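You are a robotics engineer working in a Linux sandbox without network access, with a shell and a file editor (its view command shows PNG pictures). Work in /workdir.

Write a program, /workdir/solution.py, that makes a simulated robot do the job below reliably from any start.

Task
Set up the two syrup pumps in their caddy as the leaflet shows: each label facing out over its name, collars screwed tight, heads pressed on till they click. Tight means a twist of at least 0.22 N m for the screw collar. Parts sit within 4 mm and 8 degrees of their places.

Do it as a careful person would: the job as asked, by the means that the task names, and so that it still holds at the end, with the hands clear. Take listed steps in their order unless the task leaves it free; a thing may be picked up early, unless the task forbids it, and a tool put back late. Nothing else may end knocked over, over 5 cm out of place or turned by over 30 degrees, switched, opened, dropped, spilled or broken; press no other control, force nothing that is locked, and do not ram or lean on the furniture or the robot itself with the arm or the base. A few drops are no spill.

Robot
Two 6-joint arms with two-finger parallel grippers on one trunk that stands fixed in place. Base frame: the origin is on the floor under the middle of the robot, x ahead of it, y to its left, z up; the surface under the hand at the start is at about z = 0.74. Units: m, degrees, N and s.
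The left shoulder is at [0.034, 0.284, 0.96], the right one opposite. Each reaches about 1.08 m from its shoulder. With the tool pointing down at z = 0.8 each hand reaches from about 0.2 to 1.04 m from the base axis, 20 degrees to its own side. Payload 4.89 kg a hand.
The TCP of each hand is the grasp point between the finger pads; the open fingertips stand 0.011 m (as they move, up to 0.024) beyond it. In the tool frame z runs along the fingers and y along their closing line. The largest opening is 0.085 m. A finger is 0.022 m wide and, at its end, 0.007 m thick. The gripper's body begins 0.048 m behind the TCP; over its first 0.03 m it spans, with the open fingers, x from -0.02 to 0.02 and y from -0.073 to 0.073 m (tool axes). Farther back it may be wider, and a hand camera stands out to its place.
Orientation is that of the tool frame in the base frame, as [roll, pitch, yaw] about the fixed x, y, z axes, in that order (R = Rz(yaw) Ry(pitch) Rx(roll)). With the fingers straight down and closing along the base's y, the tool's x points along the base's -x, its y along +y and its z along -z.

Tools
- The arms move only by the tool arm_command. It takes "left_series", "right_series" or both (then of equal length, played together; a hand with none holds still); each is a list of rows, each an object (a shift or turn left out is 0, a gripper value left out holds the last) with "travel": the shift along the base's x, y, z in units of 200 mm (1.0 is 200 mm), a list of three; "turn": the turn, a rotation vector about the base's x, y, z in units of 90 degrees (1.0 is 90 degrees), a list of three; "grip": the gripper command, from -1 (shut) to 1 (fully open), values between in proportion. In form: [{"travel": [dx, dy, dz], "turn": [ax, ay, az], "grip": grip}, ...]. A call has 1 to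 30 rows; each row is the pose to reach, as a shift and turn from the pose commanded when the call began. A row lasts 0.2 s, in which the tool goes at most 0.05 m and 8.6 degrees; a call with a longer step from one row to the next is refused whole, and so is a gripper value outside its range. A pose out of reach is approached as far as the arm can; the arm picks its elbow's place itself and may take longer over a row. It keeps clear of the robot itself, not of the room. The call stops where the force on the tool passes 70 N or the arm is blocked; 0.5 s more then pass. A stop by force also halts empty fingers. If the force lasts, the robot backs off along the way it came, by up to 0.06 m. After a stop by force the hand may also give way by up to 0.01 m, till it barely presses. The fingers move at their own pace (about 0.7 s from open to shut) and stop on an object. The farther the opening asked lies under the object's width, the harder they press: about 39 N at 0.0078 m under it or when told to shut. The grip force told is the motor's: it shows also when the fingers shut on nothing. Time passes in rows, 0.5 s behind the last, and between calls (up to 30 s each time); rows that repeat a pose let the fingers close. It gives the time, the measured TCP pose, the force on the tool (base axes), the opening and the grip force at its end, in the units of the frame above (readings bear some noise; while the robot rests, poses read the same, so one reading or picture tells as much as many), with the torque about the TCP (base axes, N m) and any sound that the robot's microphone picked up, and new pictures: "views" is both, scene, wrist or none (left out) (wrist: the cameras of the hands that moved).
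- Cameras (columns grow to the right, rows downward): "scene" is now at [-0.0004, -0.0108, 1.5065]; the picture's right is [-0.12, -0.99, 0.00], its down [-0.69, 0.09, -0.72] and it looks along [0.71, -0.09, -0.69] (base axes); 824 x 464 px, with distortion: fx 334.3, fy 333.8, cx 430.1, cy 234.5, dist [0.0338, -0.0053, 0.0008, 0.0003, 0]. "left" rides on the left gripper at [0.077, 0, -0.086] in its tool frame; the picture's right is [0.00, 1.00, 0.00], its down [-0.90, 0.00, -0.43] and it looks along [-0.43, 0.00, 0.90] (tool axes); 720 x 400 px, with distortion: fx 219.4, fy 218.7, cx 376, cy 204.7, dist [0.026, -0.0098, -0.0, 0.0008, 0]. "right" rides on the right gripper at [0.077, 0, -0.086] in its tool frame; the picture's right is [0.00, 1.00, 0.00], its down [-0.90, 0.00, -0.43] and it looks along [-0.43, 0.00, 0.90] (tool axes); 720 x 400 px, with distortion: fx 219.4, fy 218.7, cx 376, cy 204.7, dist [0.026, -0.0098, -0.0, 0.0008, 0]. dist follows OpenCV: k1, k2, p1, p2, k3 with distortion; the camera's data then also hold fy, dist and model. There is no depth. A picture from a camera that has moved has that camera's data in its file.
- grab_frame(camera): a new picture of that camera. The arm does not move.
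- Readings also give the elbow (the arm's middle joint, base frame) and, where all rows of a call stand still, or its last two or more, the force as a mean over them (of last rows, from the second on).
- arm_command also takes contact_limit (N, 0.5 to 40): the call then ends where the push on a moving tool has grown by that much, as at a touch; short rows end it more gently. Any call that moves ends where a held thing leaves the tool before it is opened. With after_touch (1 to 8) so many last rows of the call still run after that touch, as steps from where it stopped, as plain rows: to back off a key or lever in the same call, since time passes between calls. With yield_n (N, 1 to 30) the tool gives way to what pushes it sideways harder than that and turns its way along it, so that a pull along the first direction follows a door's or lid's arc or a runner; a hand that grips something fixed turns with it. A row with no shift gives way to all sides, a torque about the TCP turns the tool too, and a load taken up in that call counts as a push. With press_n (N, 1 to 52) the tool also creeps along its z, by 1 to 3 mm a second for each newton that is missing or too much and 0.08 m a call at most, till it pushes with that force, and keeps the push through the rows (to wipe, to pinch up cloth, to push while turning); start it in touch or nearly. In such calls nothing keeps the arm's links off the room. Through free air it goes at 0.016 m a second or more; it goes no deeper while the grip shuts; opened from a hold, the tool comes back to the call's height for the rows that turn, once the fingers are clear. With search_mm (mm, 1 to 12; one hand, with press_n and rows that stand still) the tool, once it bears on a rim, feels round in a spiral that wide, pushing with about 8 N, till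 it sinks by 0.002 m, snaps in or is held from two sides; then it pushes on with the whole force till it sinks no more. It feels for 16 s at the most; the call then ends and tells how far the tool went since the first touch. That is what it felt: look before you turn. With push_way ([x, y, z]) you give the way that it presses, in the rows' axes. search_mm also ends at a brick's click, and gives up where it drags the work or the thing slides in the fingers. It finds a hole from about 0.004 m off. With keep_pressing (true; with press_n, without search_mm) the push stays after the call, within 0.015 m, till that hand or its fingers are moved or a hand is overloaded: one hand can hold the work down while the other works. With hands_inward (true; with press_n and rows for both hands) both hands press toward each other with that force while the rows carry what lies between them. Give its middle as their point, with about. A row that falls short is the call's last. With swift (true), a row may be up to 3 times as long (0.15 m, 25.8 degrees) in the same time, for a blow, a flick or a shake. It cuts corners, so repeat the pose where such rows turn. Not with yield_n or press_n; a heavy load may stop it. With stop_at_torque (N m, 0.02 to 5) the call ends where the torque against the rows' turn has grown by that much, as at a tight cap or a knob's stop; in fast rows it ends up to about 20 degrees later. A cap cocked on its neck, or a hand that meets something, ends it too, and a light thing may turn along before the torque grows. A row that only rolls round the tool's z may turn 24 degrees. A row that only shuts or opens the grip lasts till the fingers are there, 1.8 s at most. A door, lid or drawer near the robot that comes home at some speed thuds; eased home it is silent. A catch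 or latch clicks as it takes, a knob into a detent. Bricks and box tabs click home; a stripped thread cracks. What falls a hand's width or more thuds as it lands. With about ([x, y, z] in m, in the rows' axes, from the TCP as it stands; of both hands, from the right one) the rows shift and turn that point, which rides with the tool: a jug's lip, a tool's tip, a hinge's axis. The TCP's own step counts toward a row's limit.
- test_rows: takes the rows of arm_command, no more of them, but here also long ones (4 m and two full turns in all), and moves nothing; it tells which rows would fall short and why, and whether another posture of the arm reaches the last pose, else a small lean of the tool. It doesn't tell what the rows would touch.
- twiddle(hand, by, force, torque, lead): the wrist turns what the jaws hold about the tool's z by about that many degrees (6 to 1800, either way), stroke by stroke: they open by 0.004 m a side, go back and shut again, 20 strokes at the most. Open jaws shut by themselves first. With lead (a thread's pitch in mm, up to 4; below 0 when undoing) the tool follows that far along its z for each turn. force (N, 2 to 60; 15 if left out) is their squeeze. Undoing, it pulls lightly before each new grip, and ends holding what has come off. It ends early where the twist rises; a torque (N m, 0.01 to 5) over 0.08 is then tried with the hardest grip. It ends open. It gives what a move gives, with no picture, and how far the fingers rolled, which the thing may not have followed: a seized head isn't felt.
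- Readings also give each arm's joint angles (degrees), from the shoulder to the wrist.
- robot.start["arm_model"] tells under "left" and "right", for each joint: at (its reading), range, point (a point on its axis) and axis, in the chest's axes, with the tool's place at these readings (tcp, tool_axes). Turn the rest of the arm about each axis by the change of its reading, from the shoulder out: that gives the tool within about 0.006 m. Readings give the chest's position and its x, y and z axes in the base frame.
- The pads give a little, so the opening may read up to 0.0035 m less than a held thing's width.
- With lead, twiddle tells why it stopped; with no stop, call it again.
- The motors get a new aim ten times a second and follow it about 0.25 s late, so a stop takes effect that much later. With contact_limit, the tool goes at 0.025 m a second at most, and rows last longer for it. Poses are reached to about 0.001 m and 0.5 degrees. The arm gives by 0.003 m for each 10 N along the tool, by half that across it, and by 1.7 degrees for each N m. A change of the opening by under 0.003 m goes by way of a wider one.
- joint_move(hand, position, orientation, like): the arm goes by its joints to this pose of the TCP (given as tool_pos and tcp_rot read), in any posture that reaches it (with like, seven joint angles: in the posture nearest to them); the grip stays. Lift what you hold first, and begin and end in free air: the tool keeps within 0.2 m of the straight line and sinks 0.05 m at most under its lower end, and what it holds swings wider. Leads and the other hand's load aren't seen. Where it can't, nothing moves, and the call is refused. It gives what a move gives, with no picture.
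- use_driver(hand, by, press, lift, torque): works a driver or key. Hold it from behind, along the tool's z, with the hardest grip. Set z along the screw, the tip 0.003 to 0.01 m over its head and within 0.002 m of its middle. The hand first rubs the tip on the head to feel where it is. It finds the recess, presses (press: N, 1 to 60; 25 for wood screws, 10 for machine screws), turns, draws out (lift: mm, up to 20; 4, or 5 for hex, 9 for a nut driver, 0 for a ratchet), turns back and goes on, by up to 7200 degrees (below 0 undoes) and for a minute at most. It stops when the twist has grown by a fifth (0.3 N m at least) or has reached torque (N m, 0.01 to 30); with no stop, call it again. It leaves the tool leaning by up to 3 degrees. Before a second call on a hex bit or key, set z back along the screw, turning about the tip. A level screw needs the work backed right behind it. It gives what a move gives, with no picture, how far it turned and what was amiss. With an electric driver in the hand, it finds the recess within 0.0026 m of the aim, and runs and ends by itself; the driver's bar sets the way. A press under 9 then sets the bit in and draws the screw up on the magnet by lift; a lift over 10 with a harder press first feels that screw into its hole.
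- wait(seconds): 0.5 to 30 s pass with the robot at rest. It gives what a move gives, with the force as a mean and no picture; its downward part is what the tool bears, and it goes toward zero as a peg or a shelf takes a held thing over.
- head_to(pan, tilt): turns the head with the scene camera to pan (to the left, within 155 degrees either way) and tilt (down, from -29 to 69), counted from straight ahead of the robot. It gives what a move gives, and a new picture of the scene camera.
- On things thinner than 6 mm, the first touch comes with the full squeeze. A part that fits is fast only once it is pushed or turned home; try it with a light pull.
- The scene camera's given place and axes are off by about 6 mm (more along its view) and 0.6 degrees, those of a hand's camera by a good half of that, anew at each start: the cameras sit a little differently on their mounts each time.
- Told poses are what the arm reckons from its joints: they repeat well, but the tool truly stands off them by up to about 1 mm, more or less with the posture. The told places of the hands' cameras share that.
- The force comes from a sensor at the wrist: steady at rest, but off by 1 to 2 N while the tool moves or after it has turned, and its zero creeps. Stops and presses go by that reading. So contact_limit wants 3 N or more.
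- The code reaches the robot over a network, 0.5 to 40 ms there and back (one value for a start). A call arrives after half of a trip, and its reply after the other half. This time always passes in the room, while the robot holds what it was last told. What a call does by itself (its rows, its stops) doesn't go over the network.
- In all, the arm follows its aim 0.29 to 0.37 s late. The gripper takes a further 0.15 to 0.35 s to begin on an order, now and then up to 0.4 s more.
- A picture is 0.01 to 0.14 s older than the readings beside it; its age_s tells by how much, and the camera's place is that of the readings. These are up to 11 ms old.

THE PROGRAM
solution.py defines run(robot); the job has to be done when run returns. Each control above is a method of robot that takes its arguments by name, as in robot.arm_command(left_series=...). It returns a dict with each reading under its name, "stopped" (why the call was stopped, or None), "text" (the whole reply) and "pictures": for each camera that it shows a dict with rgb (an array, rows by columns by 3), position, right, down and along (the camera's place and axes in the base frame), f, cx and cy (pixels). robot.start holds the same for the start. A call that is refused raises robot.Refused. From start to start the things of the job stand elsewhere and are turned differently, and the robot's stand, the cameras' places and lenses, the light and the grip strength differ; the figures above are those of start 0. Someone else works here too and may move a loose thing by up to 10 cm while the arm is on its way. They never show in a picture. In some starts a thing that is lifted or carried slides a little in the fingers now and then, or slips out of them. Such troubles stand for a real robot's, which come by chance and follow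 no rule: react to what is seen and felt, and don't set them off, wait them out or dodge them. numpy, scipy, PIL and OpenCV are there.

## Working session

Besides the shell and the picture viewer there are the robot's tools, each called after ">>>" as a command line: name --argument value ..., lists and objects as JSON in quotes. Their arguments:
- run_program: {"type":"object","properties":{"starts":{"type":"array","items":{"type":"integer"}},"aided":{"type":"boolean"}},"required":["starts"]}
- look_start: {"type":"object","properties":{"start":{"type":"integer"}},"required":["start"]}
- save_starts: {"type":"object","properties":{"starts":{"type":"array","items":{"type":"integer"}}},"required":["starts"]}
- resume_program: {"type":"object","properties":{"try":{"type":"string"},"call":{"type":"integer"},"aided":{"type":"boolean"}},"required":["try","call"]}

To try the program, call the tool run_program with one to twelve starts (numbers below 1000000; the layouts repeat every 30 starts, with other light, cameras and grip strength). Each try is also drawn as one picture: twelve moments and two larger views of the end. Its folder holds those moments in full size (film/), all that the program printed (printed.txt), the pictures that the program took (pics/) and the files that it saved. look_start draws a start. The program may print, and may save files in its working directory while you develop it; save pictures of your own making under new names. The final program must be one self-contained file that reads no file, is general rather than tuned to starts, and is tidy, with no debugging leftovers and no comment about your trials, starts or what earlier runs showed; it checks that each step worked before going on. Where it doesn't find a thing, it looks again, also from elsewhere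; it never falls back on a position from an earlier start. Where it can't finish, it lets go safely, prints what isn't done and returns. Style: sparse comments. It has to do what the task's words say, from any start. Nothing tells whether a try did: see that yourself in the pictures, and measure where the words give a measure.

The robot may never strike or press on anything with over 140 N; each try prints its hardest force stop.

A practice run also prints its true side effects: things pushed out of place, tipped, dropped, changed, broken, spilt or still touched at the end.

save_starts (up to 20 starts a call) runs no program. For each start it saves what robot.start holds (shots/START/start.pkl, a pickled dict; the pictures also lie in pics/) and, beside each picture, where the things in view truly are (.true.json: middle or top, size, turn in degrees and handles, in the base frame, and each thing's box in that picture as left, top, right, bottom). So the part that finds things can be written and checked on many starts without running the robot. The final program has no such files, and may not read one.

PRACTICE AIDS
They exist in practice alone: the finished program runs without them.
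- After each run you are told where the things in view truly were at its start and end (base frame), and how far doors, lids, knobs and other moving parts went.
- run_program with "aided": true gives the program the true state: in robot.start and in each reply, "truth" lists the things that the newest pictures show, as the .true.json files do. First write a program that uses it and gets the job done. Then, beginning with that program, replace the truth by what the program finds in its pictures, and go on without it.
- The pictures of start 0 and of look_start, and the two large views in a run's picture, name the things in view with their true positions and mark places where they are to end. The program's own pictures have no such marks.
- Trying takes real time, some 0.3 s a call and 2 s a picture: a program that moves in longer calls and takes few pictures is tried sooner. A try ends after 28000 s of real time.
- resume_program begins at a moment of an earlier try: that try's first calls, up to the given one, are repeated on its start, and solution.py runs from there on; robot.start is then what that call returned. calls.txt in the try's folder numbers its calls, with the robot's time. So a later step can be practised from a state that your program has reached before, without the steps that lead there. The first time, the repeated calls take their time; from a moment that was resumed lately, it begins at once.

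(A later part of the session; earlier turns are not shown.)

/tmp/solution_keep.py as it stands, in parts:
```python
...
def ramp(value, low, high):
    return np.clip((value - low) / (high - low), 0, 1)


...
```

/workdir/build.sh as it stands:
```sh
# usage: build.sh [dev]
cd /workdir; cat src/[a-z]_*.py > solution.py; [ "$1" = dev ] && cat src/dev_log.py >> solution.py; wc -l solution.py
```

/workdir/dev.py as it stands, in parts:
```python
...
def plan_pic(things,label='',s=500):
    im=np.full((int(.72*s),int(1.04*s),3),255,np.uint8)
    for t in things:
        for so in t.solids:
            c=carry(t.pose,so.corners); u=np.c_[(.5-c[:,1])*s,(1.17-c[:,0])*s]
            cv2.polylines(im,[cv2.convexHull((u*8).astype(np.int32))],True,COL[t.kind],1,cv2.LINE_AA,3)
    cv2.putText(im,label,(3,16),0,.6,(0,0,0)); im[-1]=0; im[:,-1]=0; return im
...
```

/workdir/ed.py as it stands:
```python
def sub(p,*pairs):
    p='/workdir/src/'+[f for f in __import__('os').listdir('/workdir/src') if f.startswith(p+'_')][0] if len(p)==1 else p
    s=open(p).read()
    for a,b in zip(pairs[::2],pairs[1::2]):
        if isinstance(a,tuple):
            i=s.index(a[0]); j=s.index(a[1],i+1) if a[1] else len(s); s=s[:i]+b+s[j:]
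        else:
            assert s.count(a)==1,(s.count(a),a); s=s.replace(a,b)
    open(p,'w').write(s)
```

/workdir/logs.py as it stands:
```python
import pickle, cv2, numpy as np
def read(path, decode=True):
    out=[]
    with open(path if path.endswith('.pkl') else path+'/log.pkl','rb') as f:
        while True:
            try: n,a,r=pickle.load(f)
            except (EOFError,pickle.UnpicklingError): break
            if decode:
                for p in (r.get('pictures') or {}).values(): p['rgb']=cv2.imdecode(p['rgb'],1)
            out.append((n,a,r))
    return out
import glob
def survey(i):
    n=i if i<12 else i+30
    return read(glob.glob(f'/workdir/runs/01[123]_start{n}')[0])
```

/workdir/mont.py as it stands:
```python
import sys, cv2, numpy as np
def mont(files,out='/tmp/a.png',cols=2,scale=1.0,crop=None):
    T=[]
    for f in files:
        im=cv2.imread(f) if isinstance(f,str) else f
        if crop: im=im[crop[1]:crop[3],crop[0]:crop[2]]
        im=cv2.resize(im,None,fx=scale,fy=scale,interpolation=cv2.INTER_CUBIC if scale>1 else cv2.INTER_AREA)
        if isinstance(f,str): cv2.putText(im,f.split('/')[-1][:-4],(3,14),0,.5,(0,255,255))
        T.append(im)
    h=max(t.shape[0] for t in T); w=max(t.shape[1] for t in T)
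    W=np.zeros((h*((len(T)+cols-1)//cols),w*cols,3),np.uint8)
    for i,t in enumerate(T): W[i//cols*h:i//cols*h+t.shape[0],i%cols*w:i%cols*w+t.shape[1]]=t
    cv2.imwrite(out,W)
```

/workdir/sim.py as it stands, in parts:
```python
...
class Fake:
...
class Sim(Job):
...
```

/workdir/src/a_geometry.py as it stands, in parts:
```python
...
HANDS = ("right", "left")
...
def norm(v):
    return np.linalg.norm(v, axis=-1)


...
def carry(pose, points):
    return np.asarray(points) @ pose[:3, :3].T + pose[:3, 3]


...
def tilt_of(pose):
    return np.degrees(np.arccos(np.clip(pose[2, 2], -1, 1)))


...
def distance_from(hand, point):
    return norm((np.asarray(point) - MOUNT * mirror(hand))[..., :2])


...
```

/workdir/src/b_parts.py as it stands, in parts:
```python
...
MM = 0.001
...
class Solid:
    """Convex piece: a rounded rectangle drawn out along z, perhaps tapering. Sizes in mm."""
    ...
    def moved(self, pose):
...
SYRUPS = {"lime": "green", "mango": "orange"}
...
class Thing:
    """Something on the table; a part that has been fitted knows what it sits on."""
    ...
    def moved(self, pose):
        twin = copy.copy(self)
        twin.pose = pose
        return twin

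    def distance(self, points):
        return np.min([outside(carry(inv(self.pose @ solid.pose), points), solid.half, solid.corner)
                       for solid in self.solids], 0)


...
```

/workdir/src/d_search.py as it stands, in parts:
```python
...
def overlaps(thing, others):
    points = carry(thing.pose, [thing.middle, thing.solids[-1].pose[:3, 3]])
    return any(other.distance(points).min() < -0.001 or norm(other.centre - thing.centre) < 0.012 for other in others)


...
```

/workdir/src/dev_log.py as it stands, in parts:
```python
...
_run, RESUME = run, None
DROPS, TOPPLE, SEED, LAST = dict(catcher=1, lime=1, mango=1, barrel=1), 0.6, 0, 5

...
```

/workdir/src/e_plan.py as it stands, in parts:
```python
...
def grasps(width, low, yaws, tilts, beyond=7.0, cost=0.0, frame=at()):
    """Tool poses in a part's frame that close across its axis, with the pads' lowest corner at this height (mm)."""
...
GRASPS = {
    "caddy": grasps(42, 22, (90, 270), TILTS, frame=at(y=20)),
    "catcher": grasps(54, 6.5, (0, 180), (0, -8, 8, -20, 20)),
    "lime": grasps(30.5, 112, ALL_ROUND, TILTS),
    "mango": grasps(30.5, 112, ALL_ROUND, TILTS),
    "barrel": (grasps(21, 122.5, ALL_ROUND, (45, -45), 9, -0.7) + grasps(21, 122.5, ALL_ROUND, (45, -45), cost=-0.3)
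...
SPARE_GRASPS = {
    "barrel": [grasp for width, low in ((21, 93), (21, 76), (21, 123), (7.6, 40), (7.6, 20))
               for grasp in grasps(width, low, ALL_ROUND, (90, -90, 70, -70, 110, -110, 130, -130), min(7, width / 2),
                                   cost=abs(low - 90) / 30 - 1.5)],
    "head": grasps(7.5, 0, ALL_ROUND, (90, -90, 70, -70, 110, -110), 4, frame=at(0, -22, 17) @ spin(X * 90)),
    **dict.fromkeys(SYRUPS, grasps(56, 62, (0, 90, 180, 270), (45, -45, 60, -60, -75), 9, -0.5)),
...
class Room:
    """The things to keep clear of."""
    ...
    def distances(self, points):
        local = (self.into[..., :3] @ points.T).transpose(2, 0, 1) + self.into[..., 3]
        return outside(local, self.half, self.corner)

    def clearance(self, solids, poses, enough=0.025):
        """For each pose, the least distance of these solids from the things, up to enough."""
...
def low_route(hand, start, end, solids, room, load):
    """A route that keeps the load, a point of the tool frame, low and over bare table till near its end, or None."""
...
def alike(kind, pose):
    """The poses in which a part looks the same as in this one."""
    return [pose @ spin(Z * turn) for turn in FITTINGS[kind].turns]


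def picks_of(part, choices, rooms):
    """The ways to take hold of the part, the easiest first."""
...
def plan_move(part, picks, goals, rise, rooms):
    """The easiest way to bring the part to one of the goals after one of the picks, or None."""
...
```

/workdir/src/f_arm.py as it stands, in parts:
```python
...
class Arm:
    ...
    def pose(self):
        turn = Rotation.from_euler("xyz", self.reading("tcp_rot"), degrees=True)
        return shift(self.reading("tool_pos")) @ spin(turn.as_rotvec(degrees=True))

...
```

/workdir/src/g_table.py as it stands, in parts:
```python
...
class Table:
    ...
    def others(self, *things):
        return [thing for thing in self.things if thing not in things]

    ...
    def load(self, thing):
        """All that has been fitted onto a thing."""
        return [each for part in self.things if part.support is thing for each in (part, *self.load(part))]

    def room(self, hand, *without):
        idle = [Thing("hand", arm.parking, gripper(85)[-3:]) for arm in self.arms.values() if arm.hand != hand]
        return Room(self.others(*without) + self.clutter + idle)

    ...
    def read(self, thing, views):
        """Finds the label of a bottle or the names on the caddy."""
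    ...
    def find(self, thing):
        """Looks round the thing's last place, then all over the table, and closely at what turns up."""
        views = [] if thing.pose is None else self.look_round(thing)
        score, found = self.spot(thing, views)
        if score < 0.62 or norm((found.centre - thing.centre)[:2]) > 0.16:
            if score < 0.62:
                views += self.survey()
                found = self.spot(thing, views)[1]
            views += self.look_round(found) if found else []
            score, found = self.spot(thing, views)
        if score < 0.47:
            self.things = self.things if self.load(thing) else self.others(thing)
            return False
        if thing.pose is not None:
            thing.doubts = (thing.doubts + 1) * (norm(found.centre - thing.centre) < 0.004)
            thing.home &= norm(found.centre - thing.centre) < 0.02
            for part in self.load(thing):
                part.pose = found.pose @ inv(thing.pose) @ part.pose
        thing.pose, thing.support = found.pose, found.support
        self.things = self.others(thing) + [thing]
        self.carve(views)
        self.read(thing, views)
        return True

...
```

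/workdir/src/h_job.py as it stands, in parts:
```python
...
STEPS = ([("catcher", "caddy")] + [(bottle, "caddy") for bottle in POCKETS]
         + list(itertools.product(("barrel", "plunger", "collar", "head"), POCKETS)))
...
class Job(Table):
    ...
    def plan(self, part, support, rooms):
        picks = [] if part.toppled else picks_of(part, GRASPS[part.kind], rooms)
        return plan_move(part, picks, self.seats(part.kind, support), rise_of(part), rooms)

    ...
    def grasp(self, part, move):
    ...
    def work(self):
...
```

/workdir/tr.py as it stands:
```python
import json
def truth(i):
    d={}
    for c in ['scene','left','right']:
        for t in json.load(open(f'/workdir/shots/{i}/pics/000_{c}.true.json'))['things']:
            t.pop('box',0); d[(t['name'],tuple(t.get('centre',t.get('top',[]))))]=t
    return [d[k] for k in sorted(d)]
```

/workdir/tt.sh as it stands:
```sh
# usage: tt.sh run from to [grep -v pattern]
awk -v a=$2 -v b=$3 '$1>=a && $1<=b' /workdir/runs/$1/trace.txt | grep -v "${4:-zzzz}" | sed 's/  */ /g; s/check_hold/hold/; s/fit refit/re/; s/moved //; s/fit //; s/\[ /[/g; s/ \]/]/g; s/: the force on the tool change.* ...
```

```bash
cd /workdir && export OMP_NUM_THREADS=1 OPENBLAS_NUM_THREADS=1 && cat > track.py <<'E'
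"""track.py run kind [from to]: true places of the things of a kind whenever they change."""
import pickle,sys,numpy as np
run,kind=sys.argv[1:3]; a,b=(map(int,sys.argv[3:5]) if len(sys.argv)>3 else (0,9999))
fh=open(f'/workdir/runs/{run}/log.pkl','rb'); n=-1; seen=[]
while n<b:
    try: _,_,r=pickle.load(fh); n+=1
    except Exception: break
    for t in r.get('truth') or []:
        if kind in t['name'] and not any(np.linalg.norm(np.subtract(t['centre'],c))<.0025 for c in seen):
            seen.append(t['centre'])
            if n>=a: print(n,np.round(np.array(t['centre'])*1000).astype(int),t['tilt'],round(t['yaw']),end='; ')
print()
E
for s in 65 66; do n=$(grep "DROP barrel" runs/017_start$s/trace.txt | cut -d' ' -f1); bash tt.sh 017_start$s $((n-1)) $((n+45)) '^[0-9]* *\. \|ADVANCE' | cut -c1-150 | head -14; python track.py 017_start$s barrel 0 $((n+120)); done
```

```text
212 PUT_DOWN t=497.9
213 DROP barrel [496.4 147.8 794.9]
216 TROUBLE the barrel slipped out of the fingers
216 FIND barrel@[496. 148. 824.] t=504.8
225 search barrel [(0.52, [825.0, 165.0, 769.0], 80), (0.37, [640.0, 495.0, 746.0], 86), (0.33, [548.0, 540.0, 774.0], 82)]
225 truly [([842.0, 172.0, 753.0], 82, -61.0), ([378.0, 119.0, 10.0], 84, 162.0)] yaw -63 axis [-0.9 -0.4 0.2]
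254 search barrel [(0.49, [641.0, 495.0, 746.0], 88), (0.45, [980.0, 574.0, 750.0], 89), (0.38, [992.0, 578.0, 754.0], 89)]
254 truly [([842.0, 172.0, 753.0], 82, -61.0), ([378.0, 119.0, 10.0], 84, 162.0)] yaw -89 axis [-1. -0. 0.]
0 [842 172 753] 82 -61; 0 [661 166 750] 84 174; 211 [661 169 750] 85 175; 212 [661 169 795] 85 175; 213 [499 149 795] 85 107; 214 [379 120  12] 84 158; 273 [842 172 798] 82 -61; 274 [620   0 790] 84 -45; 276 [620  -1 767] 84 -45; 277 [620  -1 751] 84 -45; 278 [623  -3 750] 84 -45; 288 [622  -3 796] 84 -45; 289 [755 -11 967] 0 -24; 291 [755 -12 955] 0 -24; 292 [755 -12 912] 0 -24; 293 [755 -12 868] 0 -24; 294 [755 -11 829] 0 -24; 
277 PUT_DOWN t=721.6
278 DROP barrel [647.3 183. 794.6]
281 TROUBLE the barrel slipped out of the fingers
281 FIND barrel@[647. 183. 825.] t=727.5
290 search barrel [(0.87, [659.0, 203.0, 750.0], 85), (0.46, [955.0, 573.0, 747.0], 88), (0.44, [589.0, 445.0, 749.0], 89)]
290 truly [([241.0, -160.0, 10.0], 84, -65.0), ([659.0, 203.0, 750.0], 84, -70.0)] yaw -81 axis [-1. -0.2 0.1]
290 GRASP barrel@[659. 203. 750.] right 0.8 tilt 45 t=748.0
294 re barrel q 0.75 seen 49 [0.4 0.3 0.] [-0. -0. 0.1] err [0.4 0.2 -0.4] yaw -11 tilt 85.0/84
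296 re barrel q 0.70 seen 74 [-0.3 -0.4 0.] [-0. 0. -0.1] err [0.2 -0.2 -0.4] yaw -11 tilt 85.0/84
300 INSERT barrel lime t=774.4
303 hold barrel q 0.60 seen 79 [0.1 -0.2 0.] [-0.4 0.1 -0.] err [-0.3 -0.1 -0.9] yaw -65 tilt 0.5/1
310 re barrel q 0.60 seen 52 [0.1 -0.8 0.] [0. 0. 0.7] err [-0.3 0. 0.] yaw 40 tilt 0.0/0
310 FIND barrel@False t=801.9
0 [ 561 -138  750] 84 125; 0 [710 220 750] 84 -112; 78 [ 231 -124   34] 112 100; 79 [ 240 -158   10] 84 -65; 277 [709 220 795] 85 -112; 278 [647 183 794] 84 -76; 279 [659 203 750] 84 -70; 300 [659 203 795] 84 -68; 301 [793 -20 967] 5 -95; 302 [806 -27 968] 1 -101; 304 [806 -26 957] 1 -101; 305 [805 -26 913] 1 -101; 306 [805 -26 868] 1 -101; 307 [806 -26 829] 1 -101; 
```

```bash
cd /workdir && for s in 66 69 65; do echo == $s; n=$(grep "DROP catcher" runs/017_start$s/trace.txt | cut -d' ' -f1); m=$(grep "GRASP lime" runs/017_start$s/trace.txt | head -1| cut -d' ' -f1); bash tt.sh 017_start$s $((n+4)) $((m)) '^[0-9]* *\. [^lt]\|look/\|look_\|ADVANCE\|caddy q\|lower/move' | cut -c1-135 | sed 's/ T \[.*\]//' | awk 'NR<13 || /TROUBLE/'; done
```

```text
== 66
52 search catcher [(0.89, [699.0, -133.0, 748.0], 0)]
52 truly [([698.0, -133.0, 753.0], 5, -80.0)] yaw 100 axis [0. 0. 1.]
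52 GRASP catcher@[699. -133. 748.] right 1.9 tilt 0 t=136.1
54 re catcher q 0.71 seen 65 [-0.9 2.4 0.] [0. 0. 0.1] err [-0.1 2.5 -4.5] yaw -180 tilt 0.0/5
56 re catcher q 0.51 seen 94 [-0.6 0.3 0.] [0. 0. 0.6] err [-0.7 2.8 -4.5] yaw -179 tilt 0.0/5
59 . take/grip r 149.6 [697.5 -129.6 767.] F [0.1 0.1 0.4] g 55.2 27.1 
60 INSERT catcher caddy t=151.0
62 hold catcher q 0.55 seen 63 [-0.5 -0.4 1.1] [-0.9 -0.5 0.] err [-2.2 1.7 -2.8] yaw -180 tilt 1.3/5
64 . lower/feel r 159.8 [776.1 -99.1 774.7] F [-0.2 -0.1 0.2] g 54.2 26.9 d) TOUCH
67 re catcher q 0.41 seen 94 [3. -0.9 0.] [0. 0. -0.3] err [2. 1.1 -3.5] yaw -0 tilt 0.0/2
67 GRASP lime@[786. -362. 806.] right 0.0 tilt 0 t=163.4
== 69
52 search catcher [(0.76, [719.0, 24.0, 756.0], 8)]
52 truly [([719.0, 24.0, 756.0], 6, -53.0)] yaw 127 axis [0.1 0.1 1.]
52 GRASP catcher@[719. 24. 756.] right 1.5 tilt 0 t=138.0
54 re catcher q 0.45 seen 65 [-1. -0.2 0.] [0. -0. 0.2] err [-0.5 -0.5 0.3] yaw -180 tilt 7.5/6
56 re catcher q 0.49 seen 95 [-0.5 0.7 0.] [0. -0. -0.1] err [-1. 0.1 0.3] yaw -180 tilt 7.5/6
59 . take/grip r 153.5 [719.3 26.6 774.4] F [-0.1 0. -0.1] g 55.6 21.4 
60 INSERT catcher caddy t=155.0
62 hold catcher q 0.73 seen 66 [0.2 -0. -3.] [-0.2 0. -0.1] err [-0.2 0.1 -2.7] yaw 180 tilt 0.3/12
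64 . lower/feel r 164.5 [808.7 -29.9 780.4] F [0.1 0.4 0.2] g 55.6 21.6 d) TOUCH
66 . lower/feel r 166.9 [809.5 -29.4 780.3] F [-0.6 0. 1.1] g 55.6 21.9 ) TOUCH
68 . lower/feel r 169.5 [807.3 -28.9 780.2] F [-0.2 0. 1.] g 55.6 21.4 ) TOUCH
70 . lower/feel r 172.1 [809.3 -28.6 780.2] F [0.5 0.1 0.4] g 55.6 21.8 ) TOUCH
125 TROUBLE the catcher does not go in
== 65
52 search catcher [(0.81, [666.0, -105.0, 748.0], 0)]
52 truly [([666.0, -104.0, 753.0], 10, -68.0)] yaw 112 axis [0. 0. 1.]
52 GRASP catcher@[666. -105. 748.] right 1.2 tilt 0 t=135.8
54 re catcher q 0.59 seen 73 [-0.3 -1.3 0.] [0. 0. -0.3] err [0.1 -2. -4.5] yaw 180 tilt 0.0/10
56 re catcher q 0.43 seen 103 [-0.1 0.5 0.] [0. 0. -0.] err [-0. -1.5 -4.5] yaw 180 tilt 0.0/10
59 . take/grip r 156.3 [677.3 -133.6 764.6] F [0.1 0. -0.2] g 56.1 41.9 
60 PUT_DOWN t=157.7
62 hold catcher q 0.66 seen 75 [-0. 0.3 2.6] [0.1 -0. -0.2] err [-0.2 -1.2 -2.] yaw 180 tilt 0.2/10
65 . let_go/grip r 165.6 [589.9 -120.8 764.6] F [-0.3 -0.2 -0.8] g 68.5 0.1 
67 re catcher q 0.63 seen 105 [-0.8 0.7 0.] [0. 0. -0.5] err [-0.8 -0.3 0.5] yaw -179 tilt 0.0/0
67 GRASP catcher@[589. -89. 748.] right 1.6 tilt 0 t=167.7
69 re catcher q 0.63 seen 67 [-0.2 2. 0.] [0. 0. -0.] err [-1. 1.6 0.5] yaw -180 tilt 0.0/0
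76 TROUBLE the fingers missed the catcher
```

```bash
cd /workdir && export OMP_NUM_THREADS=1 OPENBLAS_NUM_THREADS=1; bash tt.sh 017_start65 70 76 | cut -c1-135; python track.py 017_start65 catcher 60 80; rm -f /tmp/a.png; cat > w8.py <<'E'
from dev import *
def state(f):
    S=pickle.load(open(f,'rb')); T=[Thing(t[0],t[1]) for t in S['things'] if t[4]]
    return S['edge'],T,[Thing("clutter", p, [Solid("glass", s[0], s[1], 0, s[2])]) for p, s in S["clutter"]]
def last(run,pre='state'): return max(glob.glob(f'runs/{run}/{pre}*.pkl'),key=lambda f:int(f.split(pre)[-1][:-4]))
if __name__=='__main__':
    ims=[]
    for s in (61,69,25):
        e,T,B=state(last(f'017_start{s}')); m=next(t for t in T if t.kind=='mango'); ims.append(plan_pic(T+B,str(s),400))
        rooms={h:Room([t for t in T if t is not m]+B) for h in HANDS}
        P=picks_of(m,GRASPS['mango']+SPARE_GRASPS['mango'],rooms)
        print(s,m.centre,m.pose[:3,2],len(P),[(p.hand,round(p.cost,1),p.grasp.width) for p in P[:3]],[distance_from(h,m.centre) for h in HANDS])
    mont(ims,cols=3)
E
python w8.py; grep -h -A1 "search" runs/017_*/trace.txt | grep -B1 truly | grep -v "^--" | paste - - | grep "lime\|mango" | sed 's/  */ /g; s/\.0//g; s/), (\([0-9.]*\), .*truly/) \1 T/; s/search //' | awk '!s[$2 $4 $5 $6]++' | cut -c1-130 | awk '{k=$2 int($5/8)} !t[k]++'
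```

```text
70 . grasp/travel r 172.2 [589.2 -87.4 811.8] F [0.3 0.2 -0.5] T [-0.01, 0.05, 0.0] g 66.4 0.0 
71 . look/look r 173.1 [589. -87.5 811.9] F [0.2 0.1 -0.8] T [0.0, 0.02, 0.0] g 66.4 0.1 
71 re catcher q 0.64 seen 96 [0.1 -0.5 0.] [0. 0. 0.1] err [-0.9 1.1 0.5] yaw -179 tilt 0.0/0
72 . grasp/move r 174.1 [588.9 -87.3 807.3] F [0.3 -0.3 -0.8] T [0.06, 0.05, 0.0] g 66.4 0.2 
73 . grasp/feel r 177.1 [589.3 -87.5 770.] F [-0.8 -0.2 1.1] T [0.03, -0.09, 0.0] g 66.4 0.7 d) TOUCH
74 . take/grip r 179.2 [590.3 -87.4 776.8] F [-1.4 -0.3 14.2] T [-0.05, -0.07, -0.03] g 2.7 37.0 
75 . grasp/grip r 181.4 [590.3 -87.4 777.1] F [-0.5 0. -0.3] T [0.0, -0.05, -0.02] g 65.9 0.0 
76 . grasp/move r 182.6 [588.8 -87.6 812.6] F [-0.2 0.1 0.] T [-0.02, -0.03, -0.01] g 65.9 0.1 
76 TROUBLE the fingers missed the catcher
76 ADVANCE catcher caddy t=182.6
76 FIND catcher@[589. -88. 748.] t=182.6
60 [ 666 -104  798] 10 -68; 61 [591 -89 793] 10 -90; 63 [591 -89 769] 10 -90; 64 [591 -89 753] 10 -90; 65 [590 -89 748] 0 -91; 72 [601 -74 749] 0 -91; 73 [635 -30 748] 0 -93; 74 [617 -28 748] 0 -91; 
61 [0.97 0.02 0.77] [ 0.3  -0.96  0.  ] 0 [] [np.float64(1.008701680151574), np.float64(0.9917262556147132)]
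69 [ 0.98 -0.15  0.77] [ 0.57 -0.82  0.03] 0 [] [np.float64(0.9600868746708185), np.float64(1.0850763081589496)]
25 [ 0.88 -0.1   0.77] [ 0.95 -0.32  0.  ] 0 [] [np.float64(0.8849503909291995), np.float64(0.9749203250426557)]
106 lime [(1.36, [701, -252, 806], 0)]	106 truly [([700, -251, 806], 0, -29)] yaw 61 axis [0. 0. 1.]
146 mango [(0.94, [841, -142, 779], 110) 0.68 T [([841, -143, 778], 110, 34)] yaw 33 axis [ 0.5 -0.8 -0.3]
178 mango [(0.85, [505, -252, 768], 90) 0.65 T [([505, -252, 769], 90, -170)] yaw 10 axis [ 0.2 -1. 0. ]
88 lime [(1.26, [547, -78, 768], 90) 0.59 T [([547, -78, 769], 90, -90)] yaw -90 axis [-1. 0. 0.]
172 mango [(0.91, [884, -100, 768], 90) 0.75 T [([886, -101, 769], 90, -109)] yaw 71 axis [ 0.9 -0.3 0. ]
89 lime [(0.98, [644, -20, 768], 90) 0.67 T [([644, -19, 769], 90, 24)] yaw -156 axis [-0.4 0.9 0. ]
226 lime [(1.44, [623, 17, 806], 0)]	226 truly [([622, 17, 806], 0, -96)] yaw 84 axis [0. 0. 1.]
271 mango [(1, [968, 21, 768], 90) 0.38 T [([967, 20, 769], 90, -163)] yaw 17 axis [ 0.3 -1. 0. ]
110 lime [(0.96, [942, -240, 768], 90)]	110 truly [([942, -240, 769], 90, 25)] yaw 24 axis [ 0.4 -0.9 0. ]
118 lime [(15, [942, -239, 768], 90)]	118 truly [([942, -240, 769], 90, 25)] yaw 24 axis [ 0.4 -0.9 0. ]
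167 lime [(1.43, [639, -80, 806], 0)]	167 truly [([639, -80, 806], 0, 86)] yaw -4 axis [0. 0. 1.]
208 mango [(1.54, [916, -282, 806], 0) 0.33 T [([916, -282, 806], 0, -89)] yaw 1 axis [0. 0. 1.]
185 mango [(1.31, [621, -151, 806], 0) 0.7 T [([621, -151, 806], 0, 91)] yaw 1 axis [0. 0. 1.]
89 lime [(1, [619, -110, 768], 90)]	89 truly [([619, -111, 769], 90, -89)] yaw -89 axis [-1. -0. 0.]
155 lime [(1.53, [540, 181, 806], 0)]	155 truly [([540, 180, 806], 0, -179)] yaw 1 axis [0. 0. 1.]
198 mango [(11, [826, -78, 848], 13) 0.58 T [([827, -78, 850], 14, -61)] yaw 30 axis [-0.1 0.2 1. ]
180 lime [(12, [930, -266, 768], 90) 0.7 T [([930, -267, 769], 90, 10)] yaw 10 axis [ 0.2 -1. 0. ]
250 mango [(0.94, [982, -152, 771], 89) 0.47 T [([983, -152, 769], 90, 35)] yaw 35 axis [ 0.6 -0.8 0. ]
90 lime [(1.17, [904, -143, 768], 90)]	90 truly [([904, -142, 768], 90, -101)] yaw -101 axis [-1. 0.2 0. ]
155 mango [(15, [672, -189, 787], 97) 0.65 T [([670, -189, 786], 97, -65)] yaw -66 axis [-0.9 -0.4 -0.1]
```

View /tmp/a.png

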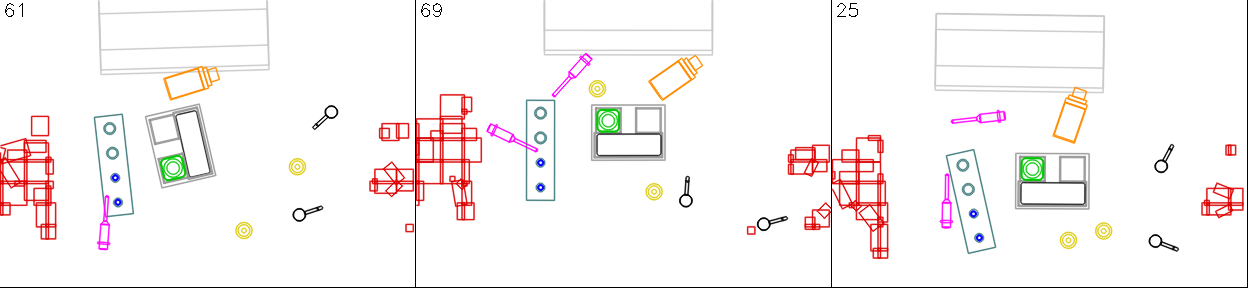

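```bash
cd /workdir && export OMP_NUM_THREADS=1 OPENBLAS_NUM_THREADS=1; cat > scores.py <<'E'
import re,glob,sys,numpy as np,collections
R=collections.defaultdict(lambda:([],[],[]))
for f in sorted(sum([glob.glob(f'/workdir/runs/{p}*/trace.txt') for p in sys.argv[1:]],[])):
    L=open(f).read().split('\n')
    for a,b in zip(L,L[1:]):
        if ' truly ' in b:
            kind=a.split()[2]; F=eval(a[a.index('['):]); T=eval(b[b.index('['):b.index(' yaw')])
            good=[s for s,c,_ in F if any(np.linalg.norm(np.subtract(c,t[0]))<12 for t in T)]
            bad=[s for s,c,_ in F if all(np.linalg.norm(np.subtract(c,t[0]))>=12 for t in T)]
            R[kind][0].extend(good[:1]); R[kind][1].extend(bad[:1])
            if bad and good and bad[0]>good[0]: R[kind][2].append((f.split('/')[-2],a.split()[0]))
for k,(g,b,w) in R.items(): print(k,'true',len(g),sorted(g)[:6],'false',sorted(b)[::-1][:6],w)
E
python scores.py 017; python - <<'E'
from ed import sub
sub('e','def low_route(hand, start, end, solids, room, load):','def low_route(hand, start, end, solids, room, load, table_edge):',
'''        ways.append(((room.distances(below).min(1) < 0.04).sum() + 0.2 * len(path) + 10 * abs(bow), path))
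''','''        risks = (room.distances(below).min(1) < 0.04) + 6 * ramp(below[:, 0] - table_edge, 0.13, 0.02)
        ways.append((risks.sum() + 0.2 * len(path) + 10 * abs(bow), path))
''',
'grasps(56, 62, (0, 90, 180, 270), (45, -45, 60, -60, -75), 9, -0.5)),','''grasps(56, 62, (0, 90, 180, 270), (45, -45, 60, -60, -75), 9, -0.5)
                    + grasps(56, 30, (75, 90, 105, 255, 270, 285), (90, -90, 110, -110, 130, -130), 9)),''',
'''def free_places(part, room, table_edge):''','''def free_places(part, room, table_edge, on_its_side=False):''',
'[part.kind == "plunger"][0]','[on_its_side or part.kind == "plunger"][0]')
sub('g','carry(arm.hold, arm.part.middle))','carry(arm.hold, arm.part.middle), self.edge)')
sub('h',('        places = picks and free_places','            if onward:'),'''        room = Room(self.others(part) + self.clutter + list(keep_free))
        places = [place for on_its_side in (False, True)[:1 + part.toppled] if picks
                  for place in free_places(part, room, self.edge, on_its_side)[:40]]
        for place in places:
            move = plan_move(part, picks[:60], alike(part.kind, place), 0.04, rooms)
            laid = part.moved(place)
            onward = move and (self.plan(laid, support, rooms) if support and not laid.toppled else move)
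''',
'move.cost + onward.cost + 0.03 * len(moves)','move.cost + onward.cost + 0.03 * len(moves) + 10 * laid.toppled',
'''        picks = [] if part.toppled else picks_of(part, GRASPS[part.kind], rooms)
''','''        """The move that fits a part; none for one that first has to be set down squarely."""
        if part.toppled or (part.kind == "catcher" and rooms["left"].clearance(part.solids, part.pose[None]) < MM):
            return None
        picks = picks_of(part, GRASPS[part.kind], rooms)
''')
sub('b','return self.kind in SYRUPS and tilt_of(self.pose) > 35','return self.kind in SYRUPS and bool(tilt_of(self.pose) > 35)')
sub('d',('def overlaps','def search'),'''def overlaps(thing, others):
    points = carry(thing.pose, [thing.middle, thing.solids[-1].pose[:3, 3]])
    twins = [other for other in others if other.kind == thing.kind and abs(other.pose[:3, 2] @ thing.pose[:3, 2]) > 0.95]
    return (any(other.distance(points).min() < -0.001 or norm(other.centre - thing.centre) < 0.012 for other in others)
            or any(twin.distance(points + Z * (twin.centre - thing.centre)).min() < 0 for twin in twins))


''')
E
for s in 24 62 78; do grep -B4 "TROUBLE.*\(not show\|slipped\)" runs/017_start$s/trace.txt | grep -v "^--" | awk '/DROP/{d=$1} /TROUBLE/{if($1-d>4) print p2 "\n" p1 "\n" $0} {p2=p1;p1=$0}' | sed 's/  */ /g; s/ T \[.*\] g/ g/' | cut -c1-140; done
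```

```text
catcher true 10 [0.69, 0.76, 0.81, 0.85, 0.88, 0.89] false [] []
lime true 13 [0.96, 0.98, 1.0, 1.0, 1.02, 1.05] false [0.7, 0.67, 0.59] []
mango true 42 [0.85, 0.89, 0.9, 0.9, 0.91, 0.91] false [0.82, 0.75, 0.7, 0.68, 0.65, 0.65] []
collar true 3 [0.97, 0.99, 1.15] false [] []
head true 2 [0.63, 0.83] false [0.53, 0.48, 0.37] []
barrel true 7 [0.78, 0.87, 0.89, 0.96, 0.97, 0.99] false [0.54, 0.53, 0.52, 0.52, 0.52, 0.51] []
caddy true 2 [0.96, 1.11] false [0.76, 0.74] []
150 fit look mango q 0.15 seen 114 moved [ 0.3 -0.1 0. ] [ 0. -0. 0.1] err [0.5 0.5 1.5] yaw -2 tilt 110.3/110
150 fit refit mango q 0.16 seen 114 moved [ 0.3 -0.1 0. ] [ 0. -0. 0.] err [0.6 0.5 1.5] yaw -2 tilt 110.3/110
150 TROUBLE the mango does not show where it should be
168 . carry_over/travel r 414.2 [ 570.3 -108.6 1000.3] F [-6. -0.1 -3.4] g 56.4 26.5 
169 . carry_over/travel r 416.4 [ 570.5 -108.5 857.3] F [-6.7 0.5 0.2] g 0.0 19.7 thud ): the held thing left the tool;
169 TROUBLE the mango slipped out of the fingers
135 . look/look r 355.7 [ 971. -305.4 823.7] F [ 1.5 0.7 -0.5] g 42.9 0.0 
135 fit refit lime q 0.19 seen 86 moved [-2. 0.8 0. ] [ 0. 0. -1.3] err [ 0.4 1.3 -1. ] yaw 0 tilt 90.0/90
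135 TROUBLE the lime does not show where it should be
238 . take/grip l 613.0 [593.3 -95.4 768.9] F [-0.3 -0.5 0.5] g 20.8 41.4 
239 . pick/move l 614.5 [593.2 -95.1 814. ] F [-0.5 -0.8 0.1] g 0.0 28.5 
239 TROUBLE the barrel slipped out of the fingers
277 . carry_over/travel r 716.5 [743.8 -87.6 949.8] F [ 0.7 -2.6 0.5] g 7.6 42.1 
278 . carry_over/travel r 719.8 [649.9 -47.8 818.6] F [ 1.3 -3.5 0.7] g 0.0 32.7 thud d): the held thing left the tool
278 TROUBLE the barrel slipped out of the fingers
```

```bash
cd /workdir && export OMP_NUM_THREADS=1 OPENBLAS_NUM_THREADS=1; python - <<'E'
from ed import sub
sub('g','if score < 0.47:','if score < 0.55:')
sub('/workdir/src/dev_log.py','dict(catcher=1, lime=1, mango=1, barrel=1), 0.6, 0, 5','dict(plunger=1, collar=1, head=1), 0.0, 0, 11')
E
cat > w9.py <<'E'
from sim import *
import w8
for s in (61,69,25):
    S=pickle.load(open(w8.last(f'017_start{s}'),'rb'))
    T=[Thing(t[0],t[1]) for t in S['things']]
    for t,x in zip(T,S['things']): t.support,t.home=None if x[2] is None else T[x[2]],x[3]
    R=Fake(); R.out=[]; J=Sim(R); J.world=S['edge'],T,[Thing("clutter", p, [Solid("glass", s[0], s[1], 0, s[2])]) for p, s in S["clutter"]]
    Job.work.__globals__['print']=lambda *a: R.out.append('['+str(a[0])+']'); del STEPS[3:]
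    J.work(); sys.stdout.write(' '.join(k for k,_ in itertools.groupby(R.out))[:200]+'\n')
E
python w9.py; bash build.sh dev
```

```text
man:l2.8/110 DOWN man:r1.4/60 DOWN man:l0.1
man:r2.0/90 DOWN man:r0.2/45 DOWN man:r0.3
man:r1.5/90 DOWN man:r0.9/60 DOWN man:r0.1
1939 solution.py
```

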